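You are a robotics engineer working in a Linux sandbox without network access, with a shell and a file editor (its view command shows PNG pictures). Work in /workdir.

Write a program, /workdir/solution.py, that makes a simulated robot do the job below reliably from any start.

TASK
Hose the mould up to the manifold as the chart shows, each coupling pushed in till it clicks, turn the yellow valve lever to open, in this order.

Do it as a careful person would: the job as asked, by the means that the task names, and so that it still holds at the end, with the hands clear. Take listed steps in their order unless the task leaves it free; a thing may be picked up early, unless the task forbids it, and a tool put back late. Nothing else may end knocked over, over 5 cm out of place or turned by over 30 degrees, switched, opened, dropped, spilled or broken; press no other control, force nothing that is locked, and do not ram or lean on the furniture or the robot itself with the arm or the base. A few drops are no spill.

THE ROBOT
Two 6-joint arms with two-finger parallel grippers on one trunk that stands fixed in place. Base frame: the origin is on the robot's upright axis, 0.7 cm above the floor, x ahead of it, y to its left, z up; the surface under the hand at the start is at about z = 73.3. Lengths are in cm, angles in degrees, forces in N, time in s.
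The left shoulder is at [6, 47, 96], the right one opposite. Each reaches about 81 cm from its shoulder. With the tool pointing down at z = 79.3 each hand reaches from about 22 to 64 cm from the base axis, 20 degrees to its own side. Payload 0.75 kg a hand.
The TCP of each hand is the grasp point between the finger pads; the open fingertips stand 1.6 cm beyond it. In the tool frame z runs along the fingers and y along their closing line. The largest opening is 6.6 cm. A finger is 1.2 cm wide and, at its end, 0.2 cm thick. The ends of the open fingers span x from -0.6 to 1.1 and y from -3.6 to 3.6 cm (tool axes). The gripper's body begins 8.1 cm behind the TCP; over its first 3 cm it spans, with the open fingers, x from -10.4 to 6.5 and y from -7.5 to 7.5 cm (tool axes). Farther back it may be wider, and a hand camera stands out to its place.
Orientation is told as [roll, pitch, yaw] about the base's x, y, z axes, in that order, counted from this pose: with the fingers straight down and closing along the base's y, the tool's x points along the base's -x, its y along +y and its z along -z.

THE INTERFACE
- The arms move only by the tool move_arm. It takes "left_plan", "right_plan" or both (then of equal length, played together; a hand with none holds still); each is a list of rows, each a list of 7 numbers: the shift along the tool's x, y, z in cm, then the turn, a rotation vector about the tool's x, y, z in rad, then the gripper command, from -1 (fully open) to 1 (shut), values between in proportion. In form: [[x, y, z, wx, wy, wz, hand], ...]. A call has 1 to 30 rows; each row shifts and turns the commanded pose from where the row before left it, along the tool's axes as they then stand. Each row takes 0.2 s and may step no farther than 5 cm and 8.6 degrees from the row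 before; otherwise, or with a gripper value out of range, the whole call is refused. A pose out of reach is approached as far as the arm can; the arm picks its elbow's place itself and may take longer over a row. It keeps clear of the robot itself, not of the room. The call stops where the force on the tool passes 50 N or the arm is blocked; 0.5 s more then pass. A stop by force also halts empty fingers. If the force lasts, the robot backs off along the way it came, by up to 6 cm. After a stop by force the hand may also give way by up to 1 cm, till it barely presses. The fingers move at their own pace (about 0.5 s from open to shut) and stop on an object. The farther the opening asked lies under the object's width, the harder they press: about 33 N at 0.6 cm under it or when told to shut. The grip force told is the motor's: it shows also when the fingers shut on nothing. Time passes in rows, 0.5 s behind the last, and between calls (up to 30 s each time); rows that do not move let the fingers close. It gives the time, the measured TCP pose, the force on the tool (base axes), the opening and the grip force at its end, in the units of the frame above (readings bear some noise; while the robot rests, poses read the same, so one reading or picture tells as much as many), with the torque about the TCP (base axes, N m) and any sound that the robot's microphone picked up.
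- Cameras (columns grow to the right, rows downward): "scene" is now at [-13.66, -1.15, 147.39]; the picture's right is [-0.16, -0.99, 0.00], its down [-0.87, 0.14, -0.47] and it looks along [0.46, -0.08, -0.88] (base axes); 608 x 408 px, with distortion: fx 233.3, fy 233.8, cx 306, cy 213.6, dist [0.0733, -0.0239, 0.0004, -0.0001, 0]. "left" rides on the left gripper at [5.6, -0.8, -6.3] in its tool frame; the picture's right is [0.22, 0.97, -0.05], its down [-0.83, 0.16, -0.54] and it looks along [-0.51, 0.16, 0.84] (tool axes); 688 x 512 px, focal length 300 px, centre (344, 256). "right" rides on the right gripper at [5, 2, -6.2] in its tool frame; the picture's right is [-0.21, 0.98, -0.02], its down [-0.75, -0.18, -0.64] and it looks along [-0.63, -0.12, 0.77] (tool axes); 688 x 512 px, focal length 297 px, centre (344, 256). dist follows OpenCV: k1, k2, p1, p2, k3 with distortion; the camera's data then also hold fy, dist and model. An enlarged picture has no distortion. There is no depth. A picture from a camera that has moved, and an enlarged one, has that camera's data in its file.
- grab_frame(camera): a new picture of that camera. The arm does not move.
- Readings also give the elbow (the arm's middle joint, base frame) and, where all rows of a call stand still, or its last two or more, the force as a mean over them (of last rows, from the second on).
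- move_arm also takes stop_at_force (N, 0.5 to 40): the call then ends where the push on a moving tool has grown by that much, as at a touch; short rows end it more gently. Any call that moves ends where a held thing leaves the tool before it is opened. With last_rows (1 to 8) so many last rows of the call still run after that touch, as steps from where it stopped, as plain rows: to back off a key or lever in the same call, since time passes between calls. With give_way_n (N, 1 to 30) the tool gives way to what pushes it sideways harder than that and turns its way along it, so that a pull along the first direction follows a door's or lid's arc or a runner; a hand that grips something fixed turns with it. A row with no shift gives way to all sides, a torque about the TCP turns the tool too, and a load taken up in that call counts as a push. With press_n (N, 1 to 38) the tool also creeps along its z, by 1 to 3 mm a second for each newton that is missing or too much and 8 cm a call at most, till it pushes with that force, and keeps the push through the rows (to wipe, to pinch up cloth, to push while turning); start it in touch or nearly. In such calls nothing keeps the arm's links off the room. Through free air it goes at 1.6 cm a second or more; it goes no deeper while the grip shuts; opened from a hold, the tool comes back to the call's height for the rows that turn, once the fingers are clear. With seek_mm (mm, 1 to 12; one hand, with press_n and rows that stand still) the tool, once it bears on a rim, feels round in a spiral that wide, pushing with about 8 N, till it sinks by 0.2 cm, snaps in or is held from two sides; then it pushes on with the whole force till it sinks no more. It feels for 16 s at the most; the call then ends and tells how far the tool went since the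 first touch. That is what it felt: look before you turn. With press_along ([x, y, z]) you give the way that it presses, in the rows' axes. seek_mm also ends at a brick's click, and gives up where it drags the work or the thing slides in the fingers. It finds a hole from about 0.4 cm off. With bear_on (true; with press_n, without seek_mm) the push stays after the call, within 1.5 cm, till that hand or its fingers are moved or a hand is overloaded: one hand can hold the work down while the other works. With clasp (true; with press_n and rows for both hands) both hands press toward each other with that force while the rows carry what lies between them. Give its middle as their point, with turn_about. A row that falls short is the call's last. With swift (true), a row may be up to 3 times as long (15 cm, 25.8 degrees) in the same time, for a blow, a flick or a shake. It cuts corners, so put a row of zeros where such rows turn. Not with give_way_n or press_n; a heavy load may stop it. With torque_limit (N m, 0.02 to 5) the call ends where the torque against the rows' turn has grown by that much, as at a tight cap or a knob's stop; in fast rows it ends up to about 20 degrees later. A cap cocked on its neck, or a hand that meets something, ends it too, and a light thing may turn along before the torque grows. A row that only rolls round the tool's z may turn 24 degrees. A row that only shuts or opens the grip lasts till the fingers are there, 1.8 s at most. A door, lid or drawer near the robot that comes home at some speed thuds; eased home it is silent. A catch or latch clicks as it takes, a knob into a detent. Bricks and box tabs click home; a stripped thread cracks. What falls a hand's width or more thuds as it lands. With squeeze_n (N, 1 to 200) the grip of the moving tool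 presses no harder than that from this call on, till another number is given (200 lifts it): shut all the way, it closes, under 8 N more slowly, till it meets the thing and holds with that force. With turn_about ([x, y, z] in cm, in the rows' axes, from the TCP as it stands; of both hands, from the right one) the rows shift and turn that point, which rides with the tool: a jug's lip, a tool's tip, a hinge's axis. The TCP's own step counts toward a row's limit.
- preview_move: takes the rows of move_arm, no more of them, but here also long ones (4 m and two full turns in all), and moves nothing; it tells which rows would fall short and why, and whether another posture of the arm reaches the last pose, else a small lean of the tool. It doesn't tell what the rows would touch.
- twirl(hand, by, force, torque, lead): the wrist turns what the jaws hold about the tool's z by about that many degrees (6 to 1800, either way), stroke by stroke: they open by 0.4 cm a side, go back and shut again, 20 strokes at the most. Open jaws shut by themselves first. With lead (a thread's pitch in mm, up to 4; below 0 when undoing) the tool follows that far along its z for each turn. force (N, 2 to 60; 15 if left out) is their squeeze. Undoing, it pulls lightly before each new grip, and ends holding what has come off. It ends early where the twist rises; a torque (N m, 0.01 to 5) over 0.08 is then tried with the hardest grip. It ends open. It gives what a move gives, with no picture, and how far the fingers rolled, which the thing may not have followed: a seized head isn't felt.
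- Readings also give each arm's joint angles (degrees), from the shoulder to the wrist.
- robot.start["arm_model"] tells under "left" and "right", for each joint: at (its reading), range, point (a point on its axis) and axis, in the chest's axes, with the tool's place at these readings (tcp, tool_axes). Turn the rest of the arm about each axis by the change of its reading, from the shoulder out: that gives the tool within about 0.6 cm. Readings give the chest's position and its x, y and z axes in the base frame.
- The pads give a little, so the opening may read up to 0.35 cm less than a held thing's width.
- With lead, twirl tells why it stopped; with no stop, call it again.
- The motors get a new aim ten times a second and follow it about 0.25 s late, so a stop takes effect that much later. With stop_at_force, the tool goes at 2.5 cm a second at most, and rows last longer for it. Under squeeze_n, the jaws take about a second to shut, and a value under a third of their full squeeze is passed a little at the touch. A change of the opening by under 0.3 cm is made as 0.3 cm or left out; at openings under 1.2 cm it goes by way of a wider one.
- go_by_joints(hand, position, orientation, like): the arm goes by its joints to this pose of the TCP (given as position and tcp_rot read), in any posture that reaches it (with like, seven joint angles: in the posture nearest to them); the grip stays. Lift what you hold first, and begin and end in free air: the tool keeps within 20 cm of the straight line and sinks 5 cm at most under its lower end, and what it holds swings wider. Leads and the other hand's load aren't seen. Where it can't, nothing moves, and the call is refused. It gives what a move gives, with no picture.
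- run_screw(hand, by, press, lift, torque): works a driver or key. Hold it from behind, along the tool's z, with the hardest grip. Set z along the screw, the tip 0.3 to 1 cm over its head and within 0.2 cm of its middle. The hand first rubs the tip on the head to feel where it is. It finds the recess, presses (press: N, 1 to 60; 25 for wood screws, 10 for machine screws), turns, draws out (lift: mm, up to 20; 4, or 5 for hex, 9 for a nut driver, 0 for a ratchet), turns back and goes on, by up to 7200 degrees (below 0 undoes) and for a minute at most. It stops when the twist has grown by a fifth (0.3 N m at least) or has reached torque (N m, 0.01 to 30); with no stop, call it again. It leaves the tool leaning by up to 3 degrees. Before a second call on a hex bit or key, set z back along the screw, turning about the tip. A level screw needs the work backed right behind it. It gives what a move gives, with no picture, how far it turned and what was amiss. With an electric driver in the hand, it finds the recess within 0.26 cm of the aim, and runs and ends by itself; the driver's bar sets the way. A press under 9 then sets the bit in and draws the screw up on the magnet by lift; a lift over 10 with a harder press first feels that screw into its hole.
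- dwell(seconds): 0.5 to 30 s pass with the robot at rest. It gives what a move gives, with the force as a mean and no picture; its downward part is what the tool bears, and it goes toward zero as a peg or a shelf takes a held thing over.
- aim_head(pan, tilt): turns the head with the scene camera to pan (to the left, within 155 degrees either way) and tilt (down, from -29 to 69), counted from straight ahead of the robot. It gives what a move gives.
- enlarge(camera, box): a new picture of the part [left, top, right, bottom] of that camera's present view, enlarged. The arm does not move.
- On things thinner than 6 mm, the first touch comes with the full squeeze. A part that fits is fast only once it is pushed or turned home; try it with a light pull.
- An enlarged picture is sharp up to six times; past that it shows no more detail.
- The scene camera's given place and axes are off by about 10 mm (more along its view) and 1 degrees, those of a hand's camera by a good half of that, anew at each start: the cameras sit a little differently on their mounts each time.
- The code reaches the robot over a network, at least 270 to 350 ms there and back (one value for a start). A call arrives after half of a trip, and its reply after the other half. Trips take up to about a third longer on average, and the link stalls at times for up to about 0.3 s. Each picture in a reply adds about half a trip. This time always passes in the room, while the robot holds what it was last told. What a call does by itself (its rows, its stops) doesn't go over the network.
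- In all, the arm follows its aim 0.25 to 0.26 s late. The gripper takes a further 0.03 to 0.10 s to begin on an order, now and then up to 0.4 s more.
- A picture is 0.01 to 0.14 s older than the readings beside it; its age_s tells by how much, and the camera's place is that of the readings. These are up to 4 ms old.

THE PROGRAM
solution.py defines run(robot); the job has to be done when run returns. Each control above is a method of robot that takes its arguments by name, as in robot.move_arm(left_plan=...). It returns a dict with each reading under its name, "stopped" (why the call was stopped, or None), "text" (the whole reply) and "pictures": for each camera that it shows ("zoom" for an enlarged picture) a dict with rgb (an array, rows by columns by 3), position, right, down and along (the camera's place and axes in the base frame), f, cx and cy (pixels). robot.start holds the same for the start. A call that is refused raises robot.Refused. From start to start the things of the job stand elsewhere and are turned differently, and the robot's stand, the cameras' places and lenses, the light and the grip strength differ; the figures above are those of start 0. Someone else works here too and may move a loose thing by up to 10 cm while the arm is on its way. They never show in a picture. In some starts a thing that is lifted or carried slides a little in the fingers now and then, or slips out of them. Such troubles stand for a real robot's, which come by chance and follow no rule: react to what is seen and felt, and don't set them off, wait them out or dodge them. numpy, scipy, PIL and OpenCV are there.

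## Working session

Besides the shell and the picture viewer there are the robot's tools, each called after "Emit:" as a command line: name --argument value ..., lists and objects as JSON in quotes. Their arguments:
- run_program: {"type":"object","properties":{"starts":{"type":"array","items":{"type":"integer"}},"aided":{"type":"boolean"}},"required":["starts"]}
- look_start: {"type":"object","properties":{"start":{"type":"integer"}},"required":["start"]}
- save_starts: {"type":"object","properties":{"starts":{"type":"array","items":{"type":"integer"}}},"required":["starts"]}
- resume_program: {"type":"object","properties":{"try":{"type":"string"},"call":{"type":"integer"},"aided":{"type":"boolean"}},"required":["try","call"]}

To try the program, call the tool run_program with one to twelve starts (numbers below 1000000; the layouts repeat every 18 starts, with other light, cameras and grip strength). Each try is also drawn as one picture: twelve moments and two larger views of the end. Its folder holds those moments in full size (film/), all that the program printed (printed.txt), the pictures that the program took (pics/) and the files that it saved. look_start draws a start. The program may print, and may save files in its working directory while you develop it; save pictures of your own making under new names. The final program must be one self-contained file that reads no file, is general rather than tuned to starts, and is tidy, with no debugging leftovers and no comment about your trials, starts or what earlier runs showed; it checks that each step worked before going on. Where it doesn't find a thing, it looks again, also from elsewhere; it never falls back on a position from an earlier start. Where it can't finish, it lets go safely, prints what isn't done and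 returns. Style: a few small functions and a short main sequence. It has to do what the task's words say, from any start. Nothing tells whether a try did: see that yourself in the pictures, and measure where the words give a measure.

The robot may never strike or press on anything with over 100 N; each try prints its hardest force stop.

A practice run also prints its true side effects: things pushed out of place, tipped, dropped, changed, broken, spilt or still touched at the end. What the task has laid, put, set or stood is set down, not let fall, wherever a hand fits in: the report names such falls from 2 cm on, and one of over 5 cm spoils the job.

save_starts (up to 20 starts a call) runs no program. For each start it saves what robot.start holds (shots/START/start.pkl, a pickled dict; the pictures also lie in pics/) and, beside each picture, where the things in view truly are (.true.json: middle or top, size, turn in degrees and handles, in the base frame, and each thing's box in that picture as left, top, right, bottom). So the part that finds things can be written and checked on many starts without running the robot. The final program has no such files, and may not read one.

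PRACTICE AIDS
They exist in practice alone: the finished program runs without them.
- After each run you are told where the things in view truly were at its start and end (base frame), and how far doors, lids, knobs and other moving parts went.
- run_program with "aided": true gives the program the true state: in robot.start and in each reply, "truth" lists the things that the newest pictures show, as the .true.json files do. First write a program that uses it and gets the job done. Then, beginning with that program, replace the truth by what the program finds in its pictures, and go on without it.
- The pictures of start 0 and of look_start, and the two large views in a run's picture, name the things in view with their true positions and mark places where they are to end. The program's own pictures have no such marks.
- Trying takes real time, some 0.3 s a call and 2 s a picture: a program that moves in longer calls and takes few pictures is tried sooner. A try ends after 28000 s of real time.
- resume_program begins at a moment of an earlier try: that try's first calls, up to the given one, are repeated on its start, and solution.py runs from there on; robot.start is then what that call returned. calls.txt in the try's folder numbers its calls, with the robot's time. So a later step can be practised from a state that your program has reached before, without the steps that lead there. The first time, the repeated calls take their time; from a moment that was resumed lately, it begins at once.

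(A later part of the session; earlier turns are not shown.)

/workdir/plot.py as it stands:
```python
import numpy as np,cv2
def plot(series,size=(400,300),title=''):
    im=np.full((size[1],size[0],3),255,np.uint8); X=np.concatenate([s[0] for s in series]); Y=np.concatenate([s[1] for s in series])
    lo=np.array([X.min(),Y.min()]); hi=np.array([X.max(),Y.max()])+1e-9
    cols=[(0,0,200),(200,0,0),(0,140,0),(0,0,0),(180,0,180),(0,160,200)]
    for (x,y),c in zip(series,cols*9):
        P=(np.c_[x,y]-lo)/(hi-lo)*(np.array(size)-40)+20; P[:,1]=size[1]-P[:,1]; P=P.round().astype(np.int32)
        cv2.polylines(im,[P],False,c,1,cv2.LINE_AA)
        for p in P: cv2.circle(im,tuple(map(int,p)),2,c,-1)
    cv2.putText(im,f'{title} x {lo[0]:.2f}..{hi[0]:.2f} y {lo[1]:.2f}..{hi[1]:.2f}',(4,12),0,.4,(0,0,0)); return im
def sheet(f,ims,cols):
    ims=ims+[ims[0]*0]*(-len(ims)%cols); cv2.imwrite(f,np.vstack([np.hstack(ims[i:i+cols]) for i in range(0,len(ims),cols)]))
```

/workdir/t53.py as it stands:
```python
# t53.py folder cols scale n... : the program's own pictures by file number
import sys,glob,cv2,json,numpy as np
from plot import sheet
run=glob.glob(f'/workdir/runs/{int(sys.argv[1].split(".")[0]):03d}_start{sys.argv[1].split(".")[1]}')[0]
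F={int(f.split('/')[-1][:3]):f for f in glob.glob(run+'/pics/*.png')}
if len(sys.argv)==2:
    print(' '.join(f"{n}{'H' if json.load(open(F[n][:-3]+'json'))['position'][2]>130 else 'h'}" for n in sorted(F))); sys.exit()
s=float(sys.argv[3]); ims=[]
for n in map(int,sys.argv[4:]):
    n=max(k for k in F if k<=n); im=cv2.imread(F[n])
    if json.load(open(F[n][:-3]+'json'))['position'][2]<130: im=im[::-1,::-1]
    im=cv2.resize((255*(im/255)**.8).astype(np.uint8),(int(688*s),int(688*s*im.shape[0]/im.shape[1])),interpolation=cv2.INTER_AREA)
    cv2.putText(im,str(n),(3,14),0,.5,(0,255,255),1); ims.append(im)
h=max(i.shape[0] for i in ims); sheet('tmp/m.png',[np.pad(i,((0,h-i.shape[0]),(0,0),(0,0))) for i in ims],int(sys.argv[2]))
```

Emit:
run_program --starts '[690,691,692,693,694,695,696,697,698,699,700,701]'

```text
start 690: the program ran to its end; ended at 500 s after 268 calls; force stops 0; side effects: none; picture: runs/115_start690/film.png
truly, at the start (base frame, cm): black hose middle [30.1, 19.2, 74.6]; black coupling middle [39.5, 20.3, 74.9], turned -116.0 degrees; black coupling middle [40.9, 14.4, 74.9], turned -94.0 degrees; red hose middle [27.2, -6.5, 74.5]; red coupling middle [38.3, 6.2, 74.9], turned -80.0 degrees; red coupling middle [38.6, -18.6, 74.9], turned -96.0 degrees; blue hose middle [24.6, -28.7, 74.5]; blue coupling middle [36.2, -24.7, 74.9], turned -115.0 degrees; blue coupling middle [32.2, -41.3, 74.9], turned -125.0 degrees; yellow valve lever middle [51.8, 10.0, 84.0], turned to 0.0 degrees (shut 0.0, open 90.0); steel mould middle [62.2, -11.6, 79.3], turned -19.0 degrees
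truly, at the end (base frame, cm): black hose middle [56.2, -29.8, 77.9]; black coupling middle [56.7, -19.1, 79.6], turned -20.0 degrees; black coupling middle [62.0, -20.9, 79.6], turned -19.0 degrees; red hose middle [33.7, 0.4, 75.8]; red coupling middle [47.5, 12.0, 79.6], turned -90.0 degrees; red coupling middle [38.7, -18.1, 74.9], turned -131.0 degrees; blue hose middle [42.3, -9.1, 78.3]; blue coupling middle [47.4, 5.5, 79.6], turned -87.0 degrees; blue coupling middle [51.4, -17.3, 79.6], turned -19.0 degrees; yellow valve lever middle [51.8, 10.0, 84.0], turned to 0.0 degrees (shut 0.0, open 90.0)
truly, parts that move: yellow valve lever turns from 0 (shut) to 90 (open) degrees: 0 at the start, 0 to 0 on the way, 0 at the end
Port 4: the red hose is too short for the way the mould stands.
Stopped: the valve has to stay shut while a port is empty. Not done: port 4, the valve.

start 691: the program ran to its end; ended at 653 s after 366 calls; force stops 0; side effects: none; picture: runs/115_start691/film.png
truly, at the start (base frame, cm): black hose middle [46.6, 13.4, 74.1]; black coupling middle [57.2, 16.5, 74.4], turned -103.0 degrees; black coupling middle [56.6, 7.3, 74.4], turned -97.0 degrees; red hose middle [27.1, -22.9, 74.0]; red coupling middle [32.0, -7.8, 74.4], turned -62.0 degrees; red coupling middle [42.3, -27.3, 74.4], turned -62.0 degrees; blue hose middle [25.0, -36.4, 74.2]; blue coupling middle [27.0, -23.3, 74.5], turned -43.0 degrees; blue coupling middle [39.2, -36.0, 74.4], turned -61.0 degrees; yellow valve lever middle [51.7, 0.0, 83.5], turned to 0.0 degrees (shut 0.0, open 90.0); steel mould middle [64.6, -20.8, 78.8], turned -52.0 degrees
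truly, at the end (base frame, cm): black hose middle [49.3, -32.3, 77.9]; black coupling middle [59.4, -28.4, 79.1], turned 128.0 degrees; black coupling middle [56.0, -24.0, 79.1], turned 128.0 degrees; red hose middle [50.1, -17.5, 79.8]; red coupling middle [47.3, 1.7, 79.2], turned -86.0 degrees; red coupling middle [62.8, -32.8, 79.2], turned -54.0 degrees; blue hose middle [40.6, -15.4, 77.4]; blue coupling middle [47.5, -4.6, 79.1], turned -87.0 degrees; blue coupling middle [52.5, -19.6, 79.1], turned -53.0 degrees; yellow valve lever middle [56.3, -4.2, 83.5], turned to 88.5 degrees (shut 0.0, open 90.0); red tape gun middle [37.7, 73.6, 76.4], turned 6.0 degrees
truly, parts that move: yellow valve lever turns from 0 (shut) to 90 (open) degrees: 0 at the start, 0 to 88.5 on the way, 88.5 at the end

start 692: the program ran to its end; ended at 810 s after 422 calls; force stops 0; side effects: none; picture: runs/115_start692/film.png
truly, at the start (base frame, cm): black hose middle [31.4, 29.0, 73.9]; black coupling middle [41.8, 36.4, 74.2], turned -73.0 degrees; black coupling middle [41.3, 22.6, 74.2], turned -97.0 degrees; red hose middle [28.5, -4.5, 73.8]; red coupling middle [35.8, 9.4, 74.2], turned -74.0 degrees; red coupling middle [41.9, -9.1, 74.2], turned -53.0 degrees; blue hose middle [36.2, -35.0, 73.8]; blue coupling middle [42.6, -24.7, 74.2], turned -74.0 degrees; blue coupling middle [50.0, -39.5, 74.2], turned -84.0 degrees; yellow valve lever middle [52.5, 13.2, 83.3], turned to 0.0 degrees (shut 0.0, open 90.0)
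truly, at the end (base frame, cm): black hose middle [49.8, 3.0, 78.7]; black coupling middle [56.8, -4.1, 78.9], turned 38.0 degrees; black coupling middle [52.4, -7.3, 78.8], turned -145.0 degrees; red hose middle [37.7, 4.7, 76.2]; red coupling middle [48.0, 14.6, 78.9], turned -84.0 degrees; red coupling middle [47.7, -10.6, 79.0], turned -144.0 degrees; blue hose middle [47.5, 7.5, 76.8]; blue coupling middle [61.4, -0.9, 78.9], turned -141.0 degrees; blue coupling middle [48.7, 8.2, 78.9], turned -83.0 degrees; yellow valve lever middle [57.5, 9.2, 83.3], turned to 90.0 degrees (shut 0.0, open 90.0)
truly, parts that move: yellow valve lever turns from 0 (shut) to 90 (open) degrees: 0 at the start, 0 to 90 on the way, 90 at the end

start 693: the program ran to its end; ended at 605 s after 347 calls; force stops 0; side effects: none; picture: runs/115_start693/film.png
truly, at the start (base frame, cm): black hose middle [37.7, 15.8, 75.5]; black coupling middle [47.1, 19.7, 75.5], turned -96.0 degrees; black coupling middle [49.0, 12.2, 75.5], turned -87.0 degrees; red hose middle [27.3, 3.4, 75.1]; red coupling middle [43.4, 8.8, 75.5], turned -109.0 degrees; red coupling middle [31.0, -12.4, 75.5], turned -123.0 degrees; blue hose middle [34.0, -24.1, 75.1]; blue coupling middle [48.2, -21.5, 75.5], turned -113.0 degrees; blue coupling middle [36.0, -39.1, 75.5], turned -145.0 degrees; yellow valve lever middle [55.1, 0.8, 84.5], turned to 0.0 degrees (shut 0.0, open 90.0)
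truly, at the end (base frame, cm): black hose middle [45.8, -26.6, 78.1]; black coupling middle [55.3, -21.9, 80.1], turned -82.0 degrees; black coupling middle [56.3, -27.4, 80.1], turned -79.0 degrees; red hose middle [47.2, -15.4, 80.3]; red coupling middle [50.9, 3.2, 80.2], turned -94.0 degrees; red coupling middle [57.3, -32.9, 80.2], turned -81.0 degrees; blue hose middle [42.2, -11.3, 78.0]; blue coupling middle [54.4, -16.4, 80.2], turned 100.0 degrees; blue coupling middle [50.2, -3.2, 80.1], turned -95.0 degrees; yellow valve lever middle [59.0, -4.1, 84.5], turned to 89.9 degrees (shut 0.0, open 90.0)
truly, parts that move: yellow valve lever turns from 0 (shut) to 90 (open) degrees: 0 at the start, 0 to 89.9 on the way, 89.9 at the end

start 694: the program ran to its end; ended at 455 s after 257 calls; force stops 0; side effects: none; picture: runs/115_start694/film.png
truly, at the start (base frame, cm): black hose middle [28.2, 9.7, 74.7]; black coupling middle [36.7, 21.0, 74.8], turned -59.0 degrees; black coupling middle [38.7, 0.6, 74.8], turned -108.0 degrees; red hose middle [33.1, -2.5, 74.4]; red coupling middle [41.9, 12.1, 74.8], turned -83.0 degrees; red coupling middle [44.0, -19.5, 74.8], turned -123.0 degrees; blue hose middle [36.6, -48.9, 74.4]; blue coupling middle [38.2, -35.4, 74.8], turned -36.0 degrees; blue coupling middle [50.0, -47.4, 74.8], turned -53.0 degrees; yellow valve lever middle [51.2, 5.5, 83.9], turned to 0.0 degrees (shut 0.0, open 90.0); steel mould middle [64.2, -17.2, 79.2], turned -40.0 degrees
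truly, at the end (base frame, cm): black hose middle [51.9, -31.8, 78.0]; black coupling middle [56.4, -22.1, 79.5], turned -41.0 degrees; black coupling middle [60.7, -25.7, 79.5], turned -40.0 degrees; red hose middle [33.4, -4.8, 75.7]; red coupling middle [46.9, 7.3, 79.5], turned -89.0 degrees; red coupling middle [36.8, -24.9, 74.8], turned -148.0 degrees; blue hose middle [41.0, -12.0, 77.9]; blue coupling middle [47.0, 0.8, 79.5], turned -86.0 degrees; blue coupling middle [52.1, -18.5, 79.4], turned -41.0 degrees; yellow valve lever middle [51.2, 5.5, 83.9], turned to 0.0 degrees (shut 0.0, open 90.0); red tape gun middle [37.2, 79.1, 76.8], turned 6.0 degrees
truly, parts that move: yellow valve lever turns from 0 (shut) to 90 (open) degrees: 0 at the start, 0 to 0 on the way, 0 at the end
Port 4: the red hose is too short for the way the mould stands.
Stopped: the valve has to stay shut while a port is empty. Not done: port 4, the valve.

start 695: the program ran to its end; ended at 536 s after 302 calls; force stops 0; side effects: none; picture: runs/115_start695/film.png
truly, at the start (base frame, cm): black hose middle [30.3, 22.8, 73.9]; black coupling middle [39.8, 18.4, 74.2], turned -145.0 degrees; black coupling middle [35.8, 12.9, 74.2], turned -127.0 degrees; red hose middle [29.1, 0.3, 73.8]; red coupling middle [40.0, 3.8, 74.2], turned -136.0 degrees; red coupling middle [39.3, -9.5, 74.2], turned -85.0 degrees; blue hose middle [30.2, -21.8, 73.9]; blue coupling middle [40.2, -22.3, 74.2], turned -143.0 degrees; blue coupling middle [36.8, -34.4, 74.2], turned -131.0 degrees; yellow valve lever middle [54.2, 12.1, 83.3], turned to 0.0 degrees (shut 0.0, open 90.0); steel mould middle [59.5, -13.4, 78.6], turned -47.0 degrees
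truly, at the end (base frame, cm): black hose middle [45.4, -26.4, 77.3]; black coupling middle [51.1, -17.5, 78.9], turned -47.0 degrees; black coupling middle [55.0, -21.5, 78.9], turned -46.0 degrees; red hose middle [37.5, -0.1, 76.7]; red coupling middle [49.8, 13.9, 78.9], turned -89.0 degrees; red coupling middle [33.3, -21.7, 74.5], turned -123.0 degrees; blue hose middle [39.7, -4.7, 78.1]; blue coupling middle [47.3, -13.4, 78.9], turned 134.0 degrees; blue coupling middle [50.0, 7.5, 78.9], turned 91.0 degrees; yellow valve lever middle [54.2, 12.1, 83.3], turned to 0.0 degrees (shut 0.0, open 90.0)
truly, parts that move: yellow valve lever turns from 0 (shut) to 90 (open) degrees: 0 at the start, 0 to 0 on the way, 0 at the end
Port 4: the red hose is too short for the way the mould stands.
Stopped: the valve has to stay shut while a port is empty. Not done: port 4, the valve.

start 696: the program ran to its end; ended at 723 s after 380 calls; force stops 0; side effects: none; picture: runs/115_start696/film.png
truly, at the start (base frame, cm): black hose middle [42.2, 17.7, 75.4]; black coupling middle [51.1, 21.1, 75.8], turned -99.0 degrees; black coupling middle [53.5, 17.4, 75.8], turned -71.0 degrees; red hose middle [27.3, -9.9, 75.4]; red coupling middle [39.2, 2.8, 75.8], turned -82.0 degrees; red coupling middle [37.5, -22.5, 75.8], turned -96.0 degrees; blue hose middle [31.7, -22.9, 75.7]; blue coupling middle [41.7, -15.8, 75.8], turned -88.0 degrees; blue coupling middle [42.9, -26.4, 75.8], turned -74.0 degrees; yellow valve lever middle [54.0, 3.2, 84.8], turned to 0.0 degrees (shut 0.0, open 90.0); steel mould middle [56.9, -23.5, 80.2], turned -115.0 degrees
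truly, at the end (base frame, cm): black hose middle [39.5, -15.7, 78.8]; black coupling middle [50.1, -17.3, 80.4], turned -116.0 degrees; black coupling middle [47.7, -22.4, 80.4], turned -114.0 degrees; red hose middle [38.4, -8.8, 80.5]; red coupling middle [50.0, 5.6, 80.5], turned -96.0 degrees; red coupling middle [45.4, -27.5, 80.5], turned -115.0 degrees; blue hose middle [41.4, -5.5, 79.2]; blue coupling middle [52.4, -12.2, 80.4], turned 95.0 degrees; blue coupling middle [49.2, -0.8, 80.5], turned -96.0 degrees; yellow valve lever middle [57.9, -1.8, 84.8], turned to 90.0 degrees (shut 0.0, open 90.0)
truly, parts that move: yellow valve lever turns from 0 (shut) to 90 (open) degrees: 0 at the start, 0 to 90 on the way, 90 at the end

start 697: the program ran to its end; ended at 717 s after 387 calls; force stops 0; side effects: none; picture: runs/115_start697/film.png
truly, at the start (base frame, cm): black hose middle [30.4, 10.6, 74.3]; black coupling middle [40.0, 17.4, 74.7], turned -79.0 degrees; black coupling middle [41.4, 7.6, 74.7], turned -80.0 degrees; red hose middle [25.6, -14.2, 74.3]; red coupling middle [37.5, -6.9, 74.7], turned -113.0 degrees; red coupling middle [35.9, -26.6, 74.7], turned -98.0 degrees; blue hose middle [25.4, -39.5, 74.3]; blue coupling middle [38.6, -36.4, 74.7], turned -102.0 degrees; blue coupling middle [33.2, -46.6, 74.7], turned -90.0 degrees; yellow valve lever middle [50.2, -0.1, 83.7], turned to 0.0 degrees (shut 0.0, open 90.0); steel mould middle [51.8, -23.7, 79.1], turned -63.0 degrees
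truly, at the end (base frame, cm): black hose middle [34.8, -32.4, 77.8]; black coupling middle [42.7, -25.2, 79.3], turned -65.0 degrees; black coupling middle [45.2, -30.2, 79.3], turned -62.0 degrees; red hose middle [40.6, -17.7, 80.0]; red coupling middle [45.9, 1.9, 79.4], turned -89.0 degrees; red coupling middle [47.6, -35.2, 79.4], turned -65.0 degrees; blue hose middle [33.0, -13.3, 79.0]; blue coupling middle [40.2, -20.2, 79.3], turned 117.0 degrees; blue coupling middle [45.8, -4.5, 79.3], turned -90.0 degrees; yellow valve lever middle [54.6, -4.6, 83.7], turned to 90.0 degrees (shut 0.0, open 90.0); red tape gun middle [39.5, 74.1, 76.7], turned 4.0 degrees
truly, parts that move: yellow valve lever turns from 0 (shut) to 90 (open) degrees: 0 at the start, 0 to 90 on the way, 90 at the end
Port 1: the blue hose was not gripped.

start 698: the program ran to its end; ended at 656 s after 367 calls; force stops 0; side effects: none; picture: runs/115_start698/film.png
truly, at the start (base frame, cm): black hose middle [24.5, 26.8, 74.4]; black coupling middle [37.5, 24.9, 74.7], turned -116.0 degrees; black coupling middle [28.0, 16.5, 74.7], turned -126.0 degrees; red hose middle [29.8, 0.3, 74.3]; red coupling middle [38.8, 15.6, 74.7], turned -61.0 degrees; red coupling middle [41.4, -6.0, 74.7], turned -57.0 degrees; blue hose middle [28.0, -35.2, 74.4]; blue coupling middle [38.7, -34.7, 74.7], turned -129.0 degrees; blue coupling middle [36.6, -44.6, 74.7], turned -108.0 degrees; yellow valve lever middle [49.3, 8.0, 83.8], turned to 0.0 degrees (shut 0.0, open 90.0); steel mould middle [55.0, -17.0, 79.1], turned -103.0 degrees
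truly, at the end (base frame, cm): black hose middle [36.6, -12.6, 77.2]; black coupling middle [47.0, -12.3, 79.4], turned -104.0 degrees; black coupling middle [45.8, -17.8, 79.4], turned -103.0 degrees; red hose middle [35.8, -5.7, 78.5]; red coupling middle [45.1, 10.1, 79.4], turned -91.0 degrees; red coupling middle [44.5, -23.2, 79.5], turned -103.0 degrees; blue hose middle [36.2, -1.6, 76.9]; blue coupling middle [44.9, 3.7, 79.4], turned -92.0 degrees; blue coupling middle [48.2, -6.9, 79.4], turned -101.0 degrees; yellow valve lever middle [53.7, 3.4, 83.8], turned to 90.0 degrees (shut 0.0, open 90.0)
truly, parts that move: yellow valve lever turns from 0 (shut) to 90 (open) degrees: 0 at the start, 0 to 90 on the way, 90 at the end

start 699: the program ran to its end; ended at 541 s after 295 calls; force stops 0; side effects: none; picture: runs/115_start699/film.png
truly, at the start (base frame, cm): black hose middle [38.3, 29.3, 73.7]; black coupling middle [45.2, 39.0, 74.1], turned -57.0 degrees; black coupling middle [49.4, 30.1, 74.1], turned -57.0 degrees; red hose middle [26.0, 6.7, 73.7]; red coupling middle [39.0, 14.1, 74.1], turned -109.0 degrees; red coupling middle [35.4, -4.8, 74.1], turned -92.0 degrees; blue hose middle [31.2, -24.8, 73.7]; blue coupling middle [35.2, -12.2, 74.1], turned -57.0 degrees; blue coupling middle [45.7, -27.9, 74.1], turned -76.0 degrees; yellow valve lever middle [52.7, 14.9, 83.2], turned to 0.0 degrees (shut 0.0, open 90.0); steel mould middle [60.9, -9.7, 78.5], turned -32.0 degrees
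truly, at the end (base frame, cm): black hose middle [50.7, -25.9, 77.2]; black coupling middle [53.8, -15.6, 78.8], turned -33.0 degrees; black coupling middle [58.5, -18.7, 78.8], turned -32.0 degrees; red hose middle [33.3, 3.3, 75.1]; red coupling middle [48.5, 17.1, 78.8], turned -93.0 degrees; red coupling middle [28.2, -18.7, 74.1], turned -174.0 degrees; blue hose middle [40.8, -3.1, 77.5]; blue coupling middle [48.0, 10.7, 78.8], turned -93.0 degrees; blue coupling middle [49.0, -12.6, 78.8], turned -33.0 degrees; yellow valve lever middle [52.7, 14.9, 83.2], turned to 0.0 degrees (shut 0.0, open 90.0)
truly, parts that move: yellow valve lever turns from 0 (shut) to 90 (open) degrees: 0 at the start, 0 to 0 on the way, 0 at the end
Port 4: the red hose is too short for the way the mould stands.
Stopped: the valve has to stay shut while a port is empty. Not done: port 4, the valve.

start 700: the program ran to its end; ended at 694 s after 383 calls; force stops 0; side effects: none; picture: runs/115_start700/film.png
truly, at the start (base frame, cm): black hose middle [27.7, 9.9, 75.0]; black coupling middle [38.2, 16.3, 75.3], turned -79.0 degrees; black coupling middle [37.7, 7.2, 75.3], turned -73.0 degrees; red hose middle [31.1, -14.2, 74.9]; red coupling middle [39.3, -0.7, 75.3], turned -75.0 degrees; red coupling middle [44.9, -22.0, 75.3], turned -75.0 degrees; blue hose middle [31.3, -39.3, 75.0]; blue coupling middle [36.0, -27.6, 75.3], turned -53.0 degrees; blue coupling middle [40.8, -35.3, 75.3], turned -25.0 degrees; yellow valve lever middle [49.9, 4.7, 84.4], turned to 0.0 degrees (shut 0.0, open 90.0)
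truly, at the end (base frame, cm): black hose middle [39.9, -15.1, 78.3]; black coupling middle [50.5, -15.0, 80.0], turned -106.0 degrees; black coupling middle [49.0, -20.5, 80.0], turned -105.0 degrees; red hose middle [36.9, -9.4, 78.6]; red coupling middle [45.5, 6.2, 80.0], turned -85.0 degrees; red coupling middle [47.5, -25.9, 80.0], turned -105.0 degrees; blue hose middle [38.8, -6.2, 77.5]; blue coupling middle [46.0, -0.2, 80.0], turned -85.0 degrees; blue coupling middle [51.9, -9.7, 80.0], turned -103.0 degrees; yellow valve lever middle [54.8, 0.6, 84.4], turned to 90.0 degrees (shut 0.0, open 90.0); red tape gun middle [31.5, 77.3, 77.3], turned 10.0 degrees
truly, parts that move: yellow valve lever turns from 0 (shut) to 90 (open) degrees: 0 at the start, 0 to 90 on the way, 90 at the end

start 701: the program ran to its end; ended at 727 s after 382 calls; force stops 0; side effects: none; picture: runs/115_start701/film.png
truly, at the start (base frame, cm): black hose middle [24.7, 20.9, 75.0]; black coupling middle [36.2, 21.1, 75.3], turned -110.0 degrees; black coupling middle [33.3, 17.5, 75.3], turned -80.0 degrees; red hose middle [34.0, -14.0, 74.9]; red coupling middle [39.4, 2.6, 75.3], turned -55.0 degrees; red coupling middle [47.8, -19.2, 75.3], turned -55.0 degrees; blue hose middle [33.1, -40.1, 75.0]; blue coupling middle [41.1, -32.3, 75.3], turned -77.0 degrees; blue coupling middle [44.3, -38.5, 75.3], turned -51.0 degrees; yellow valve lever middle [50.5, 8.9, 84.4], turned to 0.0 degrees (shut 0.0, open 90.0); steel mould middle [61.3, -13.2, 79.7], turned -118.0 degrees
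truly, at the end (base frame, cm): black hose middle [44.3, -5.0, 77.4]; black coupling middle [54.8, -6.5, 80.0], turned -119.0 degrees; black coupling middle [52.1, -11.6, 80.0], turned -116.0 degrees; red hose middle [37.8, -1.3, 77.6]; red coupling middle [46.3, 11.2, 80.0], turned -95.0 degrees; red coupling middle [49.5, -16.5, 80.0], turned -116.0 degrees; blue hose middle [42.1, 0.7, 77.9]; blue coupling middle [45.7, 4.9, 80.0], turned -96.0 degrees; blue coupling middle [57.3, -1.7, 80.0], turned -115.0 degrees; yellow valve lever middle [54.5, 4.0, 84.4], turned to 90.0 degrees (shut 0.0, open 90.0)
truly, parts that move: yellow valve lever turns from 0 (shut) to 90 (open) degrees: 0 at the start, 0 to 90 on the way, 90 at the end
```

```bash
cd /workdir && cmp solution.py tmp/final_v12.py && echo same; L=$(python t53.py 115.696 | tr ' ' '\n' | grep H | tail -4 | tr -d H | tr '\n' ' '); echo $L; rm -f tmp/m.png; python t53.py 115.696 2 0.9 $L
```

```text
same
377 378 379 427
```

View /workdir/tmp/m.png

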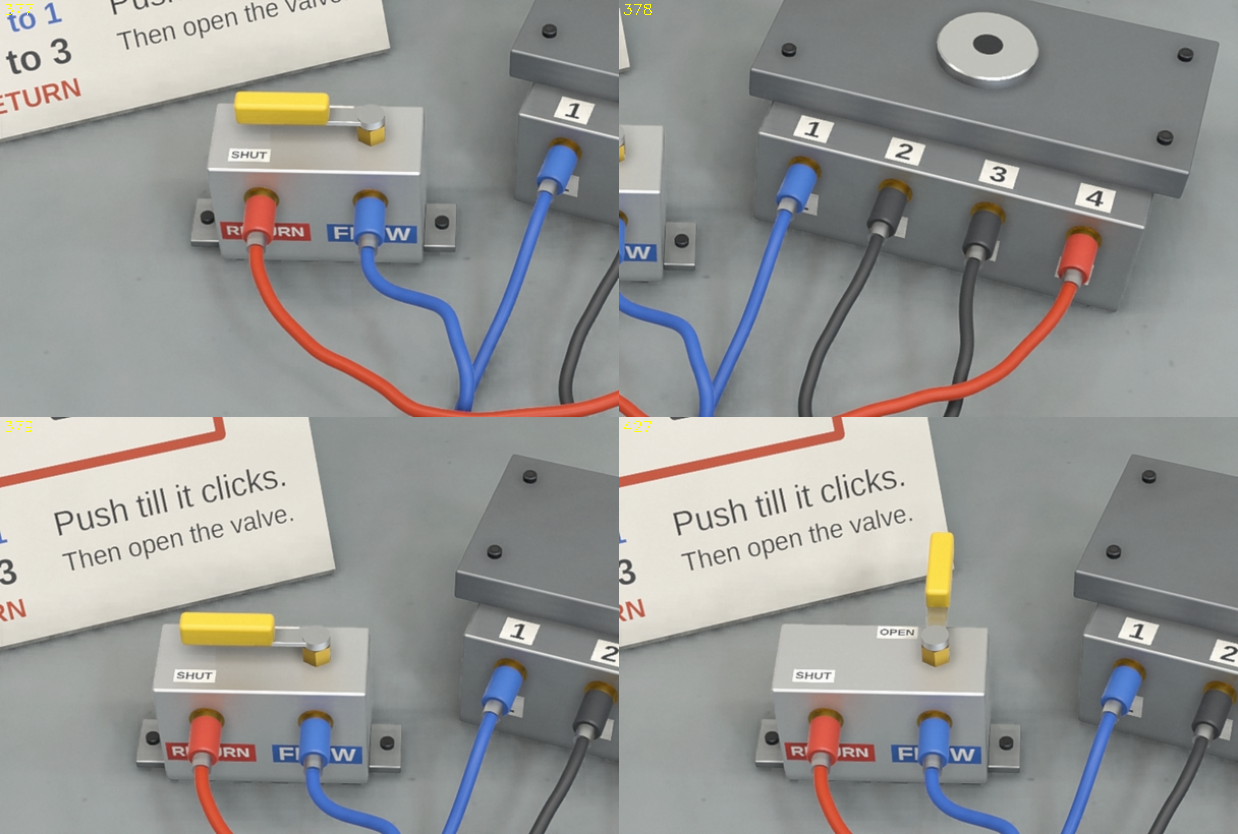

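Emit:
run_program --starts '[702,703,704,705,706,707,708,709,710,711,712,713]'

```text
start 702: the program ran to its end; ended at 829 s after 428 calls; force stops 0; side effects: none; picture: runs/116_start702/film.png
truly, at the start (base frame, cm): black hose middle [27.0, 6.3, 73.8]; black coupling middle [27.7, 19.2, 74.2], turned -30.0 degrees; black coupling middle [40.2, 8.0, 74.2], turned -58.0 degrees; red hose middle [38.8, -11.0, 73.8]; red coupling middle [49.1, -1.0, 74.2], turned -100.0 degrees; red coupling middle [51.2, -21.7, 74.2], turned -89.0 degrees; blue hose middle [31.8, -35.4, 73.8]; blue coupling middle [41.2, -28.0, 74.2], turned -95.0 degrees; blue coupling middle [43.6, -43.6, 74.2], turned -99.0 degrees; yellow valve lever middle [54.1, 10.2, 83.3], turned to 0.0 degrees (shut 0.0, open 90.0); steel mould middle [63.0, -14.8, 78.6], turned -66.0 degrees
truly, at the end (base frame, cm): black hose middle [45.6, -22.6, 77.0]; black coupling middle [53.8, -15.8, 78.9], turned -66.0 degrees; black coupling middle [56.1, -21.0, 78.9], turned -66.0 degrees; red hose middle [48.6, -8.6, 79.4]; red coupling middle [49.6, 11.6, 78.9], turned -81.0 degrees; red coupling middle [58.4, -26.0, 78.9], turned -68.0 degrees; blue hose middle [40.8, -4.7, 77.7]; blue coupling middle [51.5, -10.7, 78.9], turned 114.0 degrees; blue coupling middle [50.2, 5.3, 78.9], turned 95.0 degrees; yellow valve lever middle [59.0, 6.1, 83.3], turned to 90.0 degrees (shut 0.0, open 90.0)
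truly, parts that move: yellow valve lever turns from 0 (shut) to 90 (open) degrees: 0 at the start, 0 to 90 on the way, 90 at the end

start 703: the program ran to its end; ended at 714 s after 392 calls; force stops 0; side effects: none; picture: runs/116_start703/film.png
truly, at the start (base frame, cm): black hose middle [37.2, 20.6, 73.8]; black coupling middle [48.3, 25.6, 74.1], turned -86.0 degrees; black coupling middle [46.8, 16.0, 74.1], turned -84.0 degrees; red hose middle [32.4, -0.2, 73.7]; red coupling middle [44.7, 10.4, 74.1], turned -102.0 degrees; red coupling middle [39.9, -17.9, 74.1], turned -126.0 degrees; blue hose middle [35.6, -17.0, 74.0]; blue coupling middle [43.1, -23.6, 74.1], turned 179.0 degrees; blue coupling middle [33.7, -30.8, 74.1], turned -165.0 degrees; yellow valve lever middle [55.3, 10.6, 83.2], turned to 0.0 degrees (shut 0.0, open 90.0)
truly, at the end (base frame, cm): black hose middle [41.7, -14.8, 76.9]; black coupling middle [51.9, -11.8, 78.8], turned -90.0 degrees; black coupling middle [51.9, -17.5, 78.8], turned -89.0 degrees; red hose middle [43.4, -5.5, 78.2]; red coupling middle [51.0, 12.3, 78.8], turned -87.0 degrees; red coupling middle [52.0, -23.0, 78.9], turned -90.0 degrees; blue hose middle [41.0, -0.5, 76.7]; blue coupling middle [51.2, 6.0, 78.8], turned -88.0 degrees; blue coupling middle [51.9, -6.3, 78.8], turned -88.0 degrees; yellow valve lever middle [60.0, 6.3, 83.2], turned to 90.0 degrees (shut 0.0, open 90.0)
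truly, parts that move: yellow valve lever turns from 0 (shut) to 90 (open) degrees: 0 at the start, 0 to 90 on the way, 90 at the end

start 704: the program ran to its end; ended at 651 s after 346 calls; force stops 0; side effects: none; picture: runs/116_start704/film.png
truly, at the start (base frame, cm): black hose middle [36.5, 12.3, 75.1]; black coupling middle [43.0, 22.6, 75.4], turned -58.0 degrees; black coupling middle [48.3, 11.3, 75.4], turned -67.0 degrees; red hose middle [25.0, -6.9, 75.0]; red coupling middle [39.4, 5.2, 75.4], turned -79.0 degrees; red coupling middle [31.5, -22.8, 75.4], turned -115.0 degrees; blue hose middle [32.4, -47.2, 75.1]; blue coupling middle [35.7, -35.2, 75.4], turned -53.0 degrees; blue coupling middle [45.2, -45.2, 75.4], turned -47.0 degrees; yellow valve lever middle [53.0, 0.2, 84.5], turned to 0.0 degrees (shut 0.0, open 90.0); steel mould middle [59.0, -26.0, 79.8], turned -99.0 degrees
truly, at the end (base frame, cm): black hose middle [40.2, -23.2, 78.2]; black coupling middle [50.7, -21.9, 80.1], turned -100.0 degrees; black coupling middle [49.9, -27.4, 80.1], turned -98.0 degrees; red hose middle [40.6, -14.8, 79.5]; red coupling middle [48.7, 2.3, 80.1], turned -92.0 degrees; red coupling middle [48.9, -32.9, 80.1], turned -99.0 degrees; blue hose middle [39.6, -10.3, 77.7]; blue coupling middle [48.4, -4.0, 80.1], turned -93.0 degrees; blue coupling middle [51.5, -16.3, 80.1], turned -99.0 degrees; yellow valve lever middle [57.2, -4.5, 84.5], turned to 90.0 degrees (shut 0.0, open 90.0); red tape gun middle [45.2, 74.7, 77.4], turned 2.0 degrees
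truly, parts that move: yellow valve lever turns from 0 (shut) to 90 (open) degrees: 0 at the start, 0 to 90 on the way, 90 at the end

start 705: the program ran to its end; ended at 779 s after 424 calls; force stops 0; side effects: none; picture: runs/116_start705/film.png
truly, at the start (base frame, cm): black hose middle [28.6, 33.7, 73.7]; black coupling middle [36.6, 26.3, 74.1], turned -156.0 degrees; black coupling middle [31.8, 23.7, 74.1], turned -138.0 degrees; red hose middle [25.4, -1.5, 73.7]; red coupling middle [33.8, 7.4, 74.1], turned -100.0 degrees; red coupling middle [38.5, -4.8, 74.1], turned -52.0 degrees; blue hose middle [26.8, -23.6, 73.7]; blue coupling middle [35.8, -23.3, 74.1], turned -130.0 degrees; blue coupling middle [38.1, -28.5, 74.1], turned -87.0 degrees; yellow valve lever middle [51.6, 15.5, 83.2], turned to 0.0 degrees (shut 0.0, open 90.0); steel mould middle [57.0, -9.2, 78.5], turned -79.0 degrees
truly, at the end (base frame, cm): black hose middle [38.5, -13.4, 76.7]; black coupling middle [47.8, -8.2, 78.8], turned -80.0 degrees; black coupling middle [48.9, -13.8, 78.7], turned -78.0 degrees; red hose middle [42.2, -1.0, 78.9]; red coupling middle [47.5, 17.8, 78.8], turned -95.0 degrees; red coupling middle [50.0, -19.2, 78.8], turned -79.0 degrees; blue hose middle [36.4, 4.2, 76.8]; blue coupling middle [46.7, 11.5, 78.7], turned -96.0 degrees; blue coupling middle [46.6, -2.8, 78.8], turned -78.0 degrees; yellow valve lever middle [55.6, 10.5, 83.2], turned to 90.0 degrees (shut 0.0, open 90.0)
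truly, parts that move: yellow valve lever turns from 0 (shut) to 90 (open) degrees: 0 at the start, 0 to 90 on the way, 90 at the end

start 706: the program ran to its end; ended at 612 s after 333 calls; force stops 0; side effects: none; picture: runs/116_start706/film.png
truly, at the start (base frame, cm): black hose middle [31.3, 11.1, 74.6]; black coupling middle [42.6, 17.0, 74.9], turned -88.0 degrees; black coupling middle [40.1, 2.1, 74.9], turned -110.0 degrees; red hose middle [30.7, -18.3, 74.5]; red coupling middle [41.3, -5.1, 74.9], turned -72.0 degrees; red coupling middle [42.2, -25.7, 74.9], turned -67.0 degrees; blue hose middle [27.8, -25.3, 74.8]; blue coupling middle [40.3, -20.1, 74.9], turned -98.0 degrees; blue coupling middle [35.9, -35.5, 74.9], turned -109.0 degrees; yellow valve lever middle [52.6, 3.2, 84.0], turned to 0.0 degrees (shut 0.0, open 90.0); steel mould middle [56.8, -22.1, 79.3], turned -77.0 degrees
truly, at the end (base frame, cm): black hose middle [38.4, -26.6, 77.7]; black coupling middle [47.6, -21.4, 79.6], turned -78.0 degrees; black coupling middle [48.9, -26.9, 79.6], turned -76.0 degrees; red hose middle [42.2, -14.5, 80.0]; red coupling middle [48.2, 4.7, 79.6], turned -84.0 degrees; red coupling middle [50.2, -32.2, 79.6], turned -78.0 degrees; blue hose middle [37.1, -10.2, 79.0]; blue coupling middle [46.3, -15.9, 79.6], turned 105.0 degrees; blue coupling middle [48.6, -1.6, 79.6], turned -84.0 degrees; yellow valve lever middle [57.4, -0.9, 84.0], turned to 90.0 degrees (shut 0.0, open 90.0); red tape gun middle [35.1, 76.1, 76.9], turned 9.0 degrees
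truly, parts that move: yellow valve lever turns from 0 (shut) to 90 (open) degrees: 0 at the start, 0 to 90 on the way, 90 at the end

start 707: the program ran to its end; ended at 792 s after 433 calls; force stops 0; side effects: none; picture: runs/116_start707/film.png
truly, at the start (base frame, cm): black hose middle [31.5, 29.1, 74.6]; black coupling middle [43.8, 31.3, 74.9], turned -108.0 degrees; black coupling middle [37.5, 17.9, 74.9], turned -125.0 degrees; red hose middle [26.6, -10.9, 74.5]; red coupling middle [34.7, 3.9, 74.9], turned -69.0 degrees; red coupling middle [40.1, -20.0, 74.9], turned -80.0 degrees; blue hose middle [33.5, -27.1, 75.0]; blue coupling middle [44.1, -26.3, 75.0], turned -124.0 degrees; blue coupling middle [43.3, -34.3, 74.9], turned -96.0 degrees; yellow valve lever middle [46.5, 6.8, 84.0], turned to 0.0 degrees (shut 0.0, open 90.0); steel mould middle [62.3, -11.4, 79.3], turned -55.0 degrees
truly, at the end (base frame, cm): black hose middle [46.7, -22.4, 77.8]; black coupling middle [53.5, -14.2, 79.6], turned -55.0 degrees; black coupling middle [56.7, -18.8, 79.6], turned -55.0 degrees; red hose middle [45.2, -9.6, 80.0]; red coupling middle [42.1, 8.6, 79.6], turned -87.0 degrees; red coupling middle [59.9, -23.3, 79.7], turned -56.0 degrees; blue hose middle [37.2, -7.8, 77.3]; blue coupling middle [50.2, -9.6, 79.6], turned 125.0 degrees; blue coupling middle [42.2, 2.3, 79.6], turned -88.0 degrees; yellow valve lever middle [51.0, 2.4, 84.0], turned to 90.0 degrees (shut 0.0, open 90.0); red tape gun middle [33.8, 80.7, 76.9], turned 5.0 degrees
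truly, parts that move: yellow valve lever turns from 0 (shut) to 90 (open) degrees: 0 at the start, 0 to 90 on the way, 90 at the end
Port 1: the right arm was stopped.

start 708: the program ran to its end; ended at 564 s after 301 calls; force stops 0; side effects: none; picture: runs/116_start708/film.png
truly, at the start (base frame, cm): black hose middle [30.0, 19.3, 74.6]; black coupling middle [39.2, 20.3, 74.9], turned -117.0 degrees; black coupling middle [40.9, 14.5, 74.9], turned -94.0 degrees; red hose middle [27.2, -6.5, 74.5]; red coupling middle [38.3, 6.3, 74.9], turned -79.0 degrees; red coupling middle [38.6, -18.6, 74.9], turned -96.0 degrees; blue hose middle [24.6, -28.7, 74.5]; blue coupling middle [36.2, -24.7, 74.9], turned -115.0 degrees; blue coupling middle [32.3, -41.3, 74.9], turned -124.0 degrees; yellow valve lever middle [51.8, 10.1, 84.0], turned to 0.0 degrees (shut 0.0, open 90.0); steel mould middle [62.2, -11.5, 79.3], turned -19.0 degrees
truly, at the end (base frame, cm): black hose middle [56.9, -29.9, 78.0]; black coupling middle [56.7, -19.0, 79.6], turned -20.0 degrees; black coupling middle [62.1, -20.8, 79.6], turned -18.0 degrees; red hose middle [39.8, -0.6, 81.0]; red coupling middle [47.5, 12.0, 79.6], turned -89.0 degrees; red coupling middle [40.6, -16.9, 75.2], turned -45.0 degrees; blue hose middle [42.3, -9.1, 78.3]; blue coupling middle [47.4, 5.5, 79.6], turned -87.0 degrees; blue coupling middle [51.4, -17.2, 79.6], turned -19.0 degrees; yellow valve lever middle [51.8, 10.1, 84.0], turned to 0.0 degrees (shut 0.0, open 90.0)
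truly, parts that move: yellow valve lever turns from 0 (shut) to 90 (open) degrees: 0 at the start, 0 to 0 on the way, 0 at the end
Port 4: the red hose is too short for the way the mould stands.
Stopped: the valve has to stay shut while a port is empty. Not done: port 4, the valve.

start 709: the program ran to its end; ended at 712 s after 384 calls; force stops 0; side effects: none; picture: runs/116_start709/film.png
truly, at the start (base frame, cm): black hose middle [46.7, 13.4, 74.1]; black coupling middle [57.3, 16.5, 74.4], turned -103.0 degrees; black coupling middle [56.6, 7.2, 74.4], turned -97.0 degrees; red hose middle [27.1, -22.9, 74.0]; red coupling middle [32.0, -7.8, 74.4], turned -62.0 degrees; red coupling middle [42.3, -27.3, 74.4], turned -62.0 degrees; blue hose middle [25.0, -36.4, 74.2]; blue coupling middle [26.9, -23.3, 74.5], turned -43.0 degrees; blue coupling middle [39.2, -36.0, 74.4], turned -61.0 degrees; yellow valve lever middle [51.7, 0.0, 83.5], turned to 0.0 degrees (shut 0.0, open 90.0); steel mould middle [64.6, -20.8, 78.8], turned -52.0 degrees
truly, at the end (base frame, cm): black hose middle [49.5, -32.5, 77.9]; black coupling middle [59.4, -28.4, 79.1], turned 128.0 degrees; black coupling middle [55.9, -24.0, 79.1], turned 127.0 degrees; red hose middle [50.1, -17.5, 79.7]; red coupling middle [47.4, 1.8, 79.2], turned -86.0 degrees; red coupling middle [62.8, -32.8, 79.2], turned -54.0 degrees; blue hose middle [40.6, -15.3, 77.3]; blue coupling middle [47.5, -4.6, 79.1], turned -88.0 degrees; blue coupling middle [52.4, -19.6, 79.1], turned -53.0 degrees; yellow valve lever middle [56.3, -4.3, 83.5], turned to 90.0 degrees (shut 0.0, open 90.0); red tape gun middle [37.7, 73.6, 76.4], turned 6.0 degrees
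truly, parts that move: yellow valve lever turns from 0 (shut) to 90 (open) degrees: 0 at the start, 0 to 90 on the way, 90 at the end

start 710: the program ran to its end; ended at 980 s after 492 calls; force stops 0; side effects: none; picture: runs/116_start710/film.png
truly, at the start (base frame, cm): black hose middle [31.4, 29.0, 73.9]; black coupling middle [41.8, 36.4, 74.2], turned -74.0 degrees; black coupling middle [41.4, 22.6, 74.2], turned -96.0 degrees; red hose middle [28.5, -4.4, 73.8]; red coupling middle [35.8, 9.4, 74.2], turned -74.0 degrees; red coupling middle [41.9, -9.1, 74.2], turned -54.0 degrees; blue hose middle [36.2, -35.1, 73.8]; blue coupling middle [42.6, -24.7, 74.2], turned -74.0 degrees; blue coupling middle [50.0, -39.4, 74.2], turned -82.0 degrees; yellow valve lever middle [52.5, 13.2, 83.3], turned to 0.0 degrees (shut 0.0, open 90.0); steel mould middle [59.8, -13.0, 78.6], turned -145.0 degrees
truly, at the end (base frame, cm): black hose middle [47.8, 2.0, 77.4]; black coupling middle [56.9, -4.1, 78.9], turned -145.0 degrees; black coupling middle [52.3, -7.4, 78.9], turned -143.0 degrees; red hose middle [37.7, 4.7, 76.2]; red coupling middle [48.0, 14.6, 78.9], turned -84.0 degrees; red coupling middle [47.7, -10.6, 79.0], turned -144.0 degrees; blue hose middle [47.7, 7.7, 76.7]; blue coupling middle [61.4, -1.0, 78.9], turned -141.0 degrees; blue coupling middle [48.7, 8.2, 78.9], turned -83.0 degrees; yellow valve lever middle [57.5, 9.2, 83.3], turned to 90.0 degrees (shut 0.0, open 90.0)
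truly, parts that move: yellow valve lever turns from 0 (shut) to 90 (open) degrees: 0 at the start, 0 to 90 on the way, 90 at the end
Port 3: the coupling did not click in port 3.
Port 3: the coupling did not click in port 3.

start 711: the program ran to its end; ended at 600 s after 339 calls; force stops 0; side effects: none; picture: runs/116_start711/film.png
truly, at the start (base frame, cm): black hose middle [37.6, 15.9, 75.5]; black coupling middle [47.1, 19.7, 75.5], turned -96.0 degrees; black coupling middle [48.9, 12.1, 75.5], turned -88.0 degrees; red hose middle [27.2, 3.4, 75.1]; red coupling middle [43.3, 8.9, 75.5], turned -107.0 degrees; red coupling middle [30.9, -12.4, 75.5], turned -123.0 degrees; blue hose middle [34.0, -24.1, 75.1]; blue coupling middle [48.2, -21.5, 75.5], turned -113.0 degrees; blue coupling middle [35.9, -39.2, 75.5], turned -147.0 degrees; yellow valve lever middle [55.1, 0.8, 84.5], turned to 0.0 degrees (shut 0.0, open 90.0)
truly, at the end (base frame, cm): black hose middle [45.8, -26.5, 78.2]; black coupling middle [55.3, -21.9, 80.2], turned -80.0 degrees; black coupling middle [56.3, -27.4, 80.2], turned -80.0 degrees; red hose middle [47.2, -15.4, 80.2]; red coupling middle [50.9, 3.1, 80.2], turned -94.0 degrees; red coupling middle [57.3, -32.9, 80.2], turned -80.0 degrees; blue hose middle [42.2, -11.3, 77.9]; blue coupling middle [54.4, -16.4, 80.2], turned 100.0 degrees; blue coupling middle [50.3, -3.2, 80.1], turned -95.0 degrees; yellow valve lever middle [59.0, -4.1, 84.5], turned to 90.0 degrees (shut 0.0, open 90.0)
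truly, parts that move: yellow valve lever turns from 0 (shut) to 90 (open) degrees: 0 at the start, 0 to 90 on the way, 90 at the end

start 712: the program ran to its end; ended at 518 s after 271 calls; force stops 1, the hardest at 50 N; side effects: none; picture: runs/116_start712/film.png
truly, at the start (base frame, cm): black hose middle [28.1, 9.6, 74.8]; black coupling middle [36.4, 21.2, 74.8], turned -57.0 degrees; black coupling middle [38.6, 0.5, 74.8], turned -107.0 degrees; red hose middle [33.1, -2.5, 74.4]; red coupling middle [41.8, 12.0, 74.8], turned -85.0 degrees; red coupling middle [44.0, -19.6, 74.8], turned -123.0 degrees; blue hose middle [36.6, -48.9, 74.4]; blue coupling middle [38.2, -35.4, 74.8], turned -35.0 degrees; blue coupling middle [50.0, -47.4, 74.8], turned -55.0 degrees; yellow valve lever middle [51.2, 5.5, 83.9], turned to 0.0 degrees (shut 0.0, open 90.0)
truly, at the end (base frame, cm): black hose middle [52.0, -31.8, 77.8]; black coupling middle [56.4, -22.1, 79.5], turned -41.0 degrees; black coupling middle [60.7, -25.8, 79.5], turned -40.0 degrees; red hose middle [34.1, -7.1, 75.8]; red coupling middle [46.9, 7.3, 79.5], turned -88.0 degrees; red coupling middle [36.1, -28.4, 74.8], turned -152.0 degrees; blue hose middle [41.0, -12.1, 78.1]; blue coupling middle [47.0, 0.8, 79.5], turned -86.0 degrees; blue coupling middle [52.1, -18.5, 79.5], turned -42.0 degrees; yellow valve lever middle [51.2, 5.5, 83.9], turned to 0.0 degrees (shut 0.0, open 90.0); red tape gun middle [37.2, 79.1, 76.8], turned 6.0 degrees
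truly, parts that move: yellow valve lever turns from 0 (shut) to 90 (open) degrees: 0 at the start, 0 to 0 on the way, 0 at the end
Port 4: the red hose is too short for the way the mould stands.
Port 2: the coupling did not click in port 2.
Stopped: the valve has to stay shut while a port is empty. Not done: port 4, the valve.

start 713: the program ran to its end; ended at 590 s after 316 calls; force stops 0; side effects: none; picture: runs/116_start713/film.png
truly, at the start (base frame, cm): black hose middle [30.4, 22.7, 73.9]; black coupling middle [40.0, 18.3, 74.2], turned -142.0 degrees; black coupling middle [35.8, 12.8, 74.2], turned -127.0 degrees; red hose middle [29.0, 0.2, 73.8]; red coupling middle [40.3, 3.9, 74.2], turned -130.0 degrees; red coupling middle [39.3, -9.5, 74.2], turned -86.0 degrees; blue hose middle [30.2, -22.1, 73.9]; blue coupling middle [40.8, -22.4, 74.2], turned -138.0 degrees; blue coupling middle [36.8, -34.3, 74.2], turned -129.0 degrees; yellow valve lever middle [54.2, 12.1, 83.3], turned to 0.0 degrees (shut 0.0, open 90.0); steel mould middle [59.5, -13.4, 78.6], turned -47.0 degrees
truly, at the end (base frame, cm): black hose middle [45.6, -26.5, 77.4]; black coupling middle [51.1, -17.4, 78.9], turned -47.0 degrees; black coupling middle [55.0, -21.6, 78.9], turned -46.0 degrees; red hose middle [37.2, 2.8, 75.6]; red coupling middle [49.9, 14.0, 78.9], turned -90.0 degrees; red coupling middle [39.7, -17.8, 77.2], turned -156.0 degrees; blue hose middle [40.0, -4.9, 77.0]; blue coupling middle [47.3, -13.4, 78.9], turned 134.0 degrees; blue coupling middle [50.0, 7.5, 78.9], turned 92.0 degrees; yellow valve lever middle [54.2, 12.1, 83.3], turned to 0.0 degrees (shut 0.0, open 90.0)
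truly, parts that move: yellow valve lever turns from 0 (shut) to 90 (open) degrees: 0 at the start, 0 to 0 on the way, 0 at the end
Port 4: the red hose is too short for the way the mould stands.
Stopped: the valve has to stay shut while a port is empty. Not done: port 4, the valve.
```

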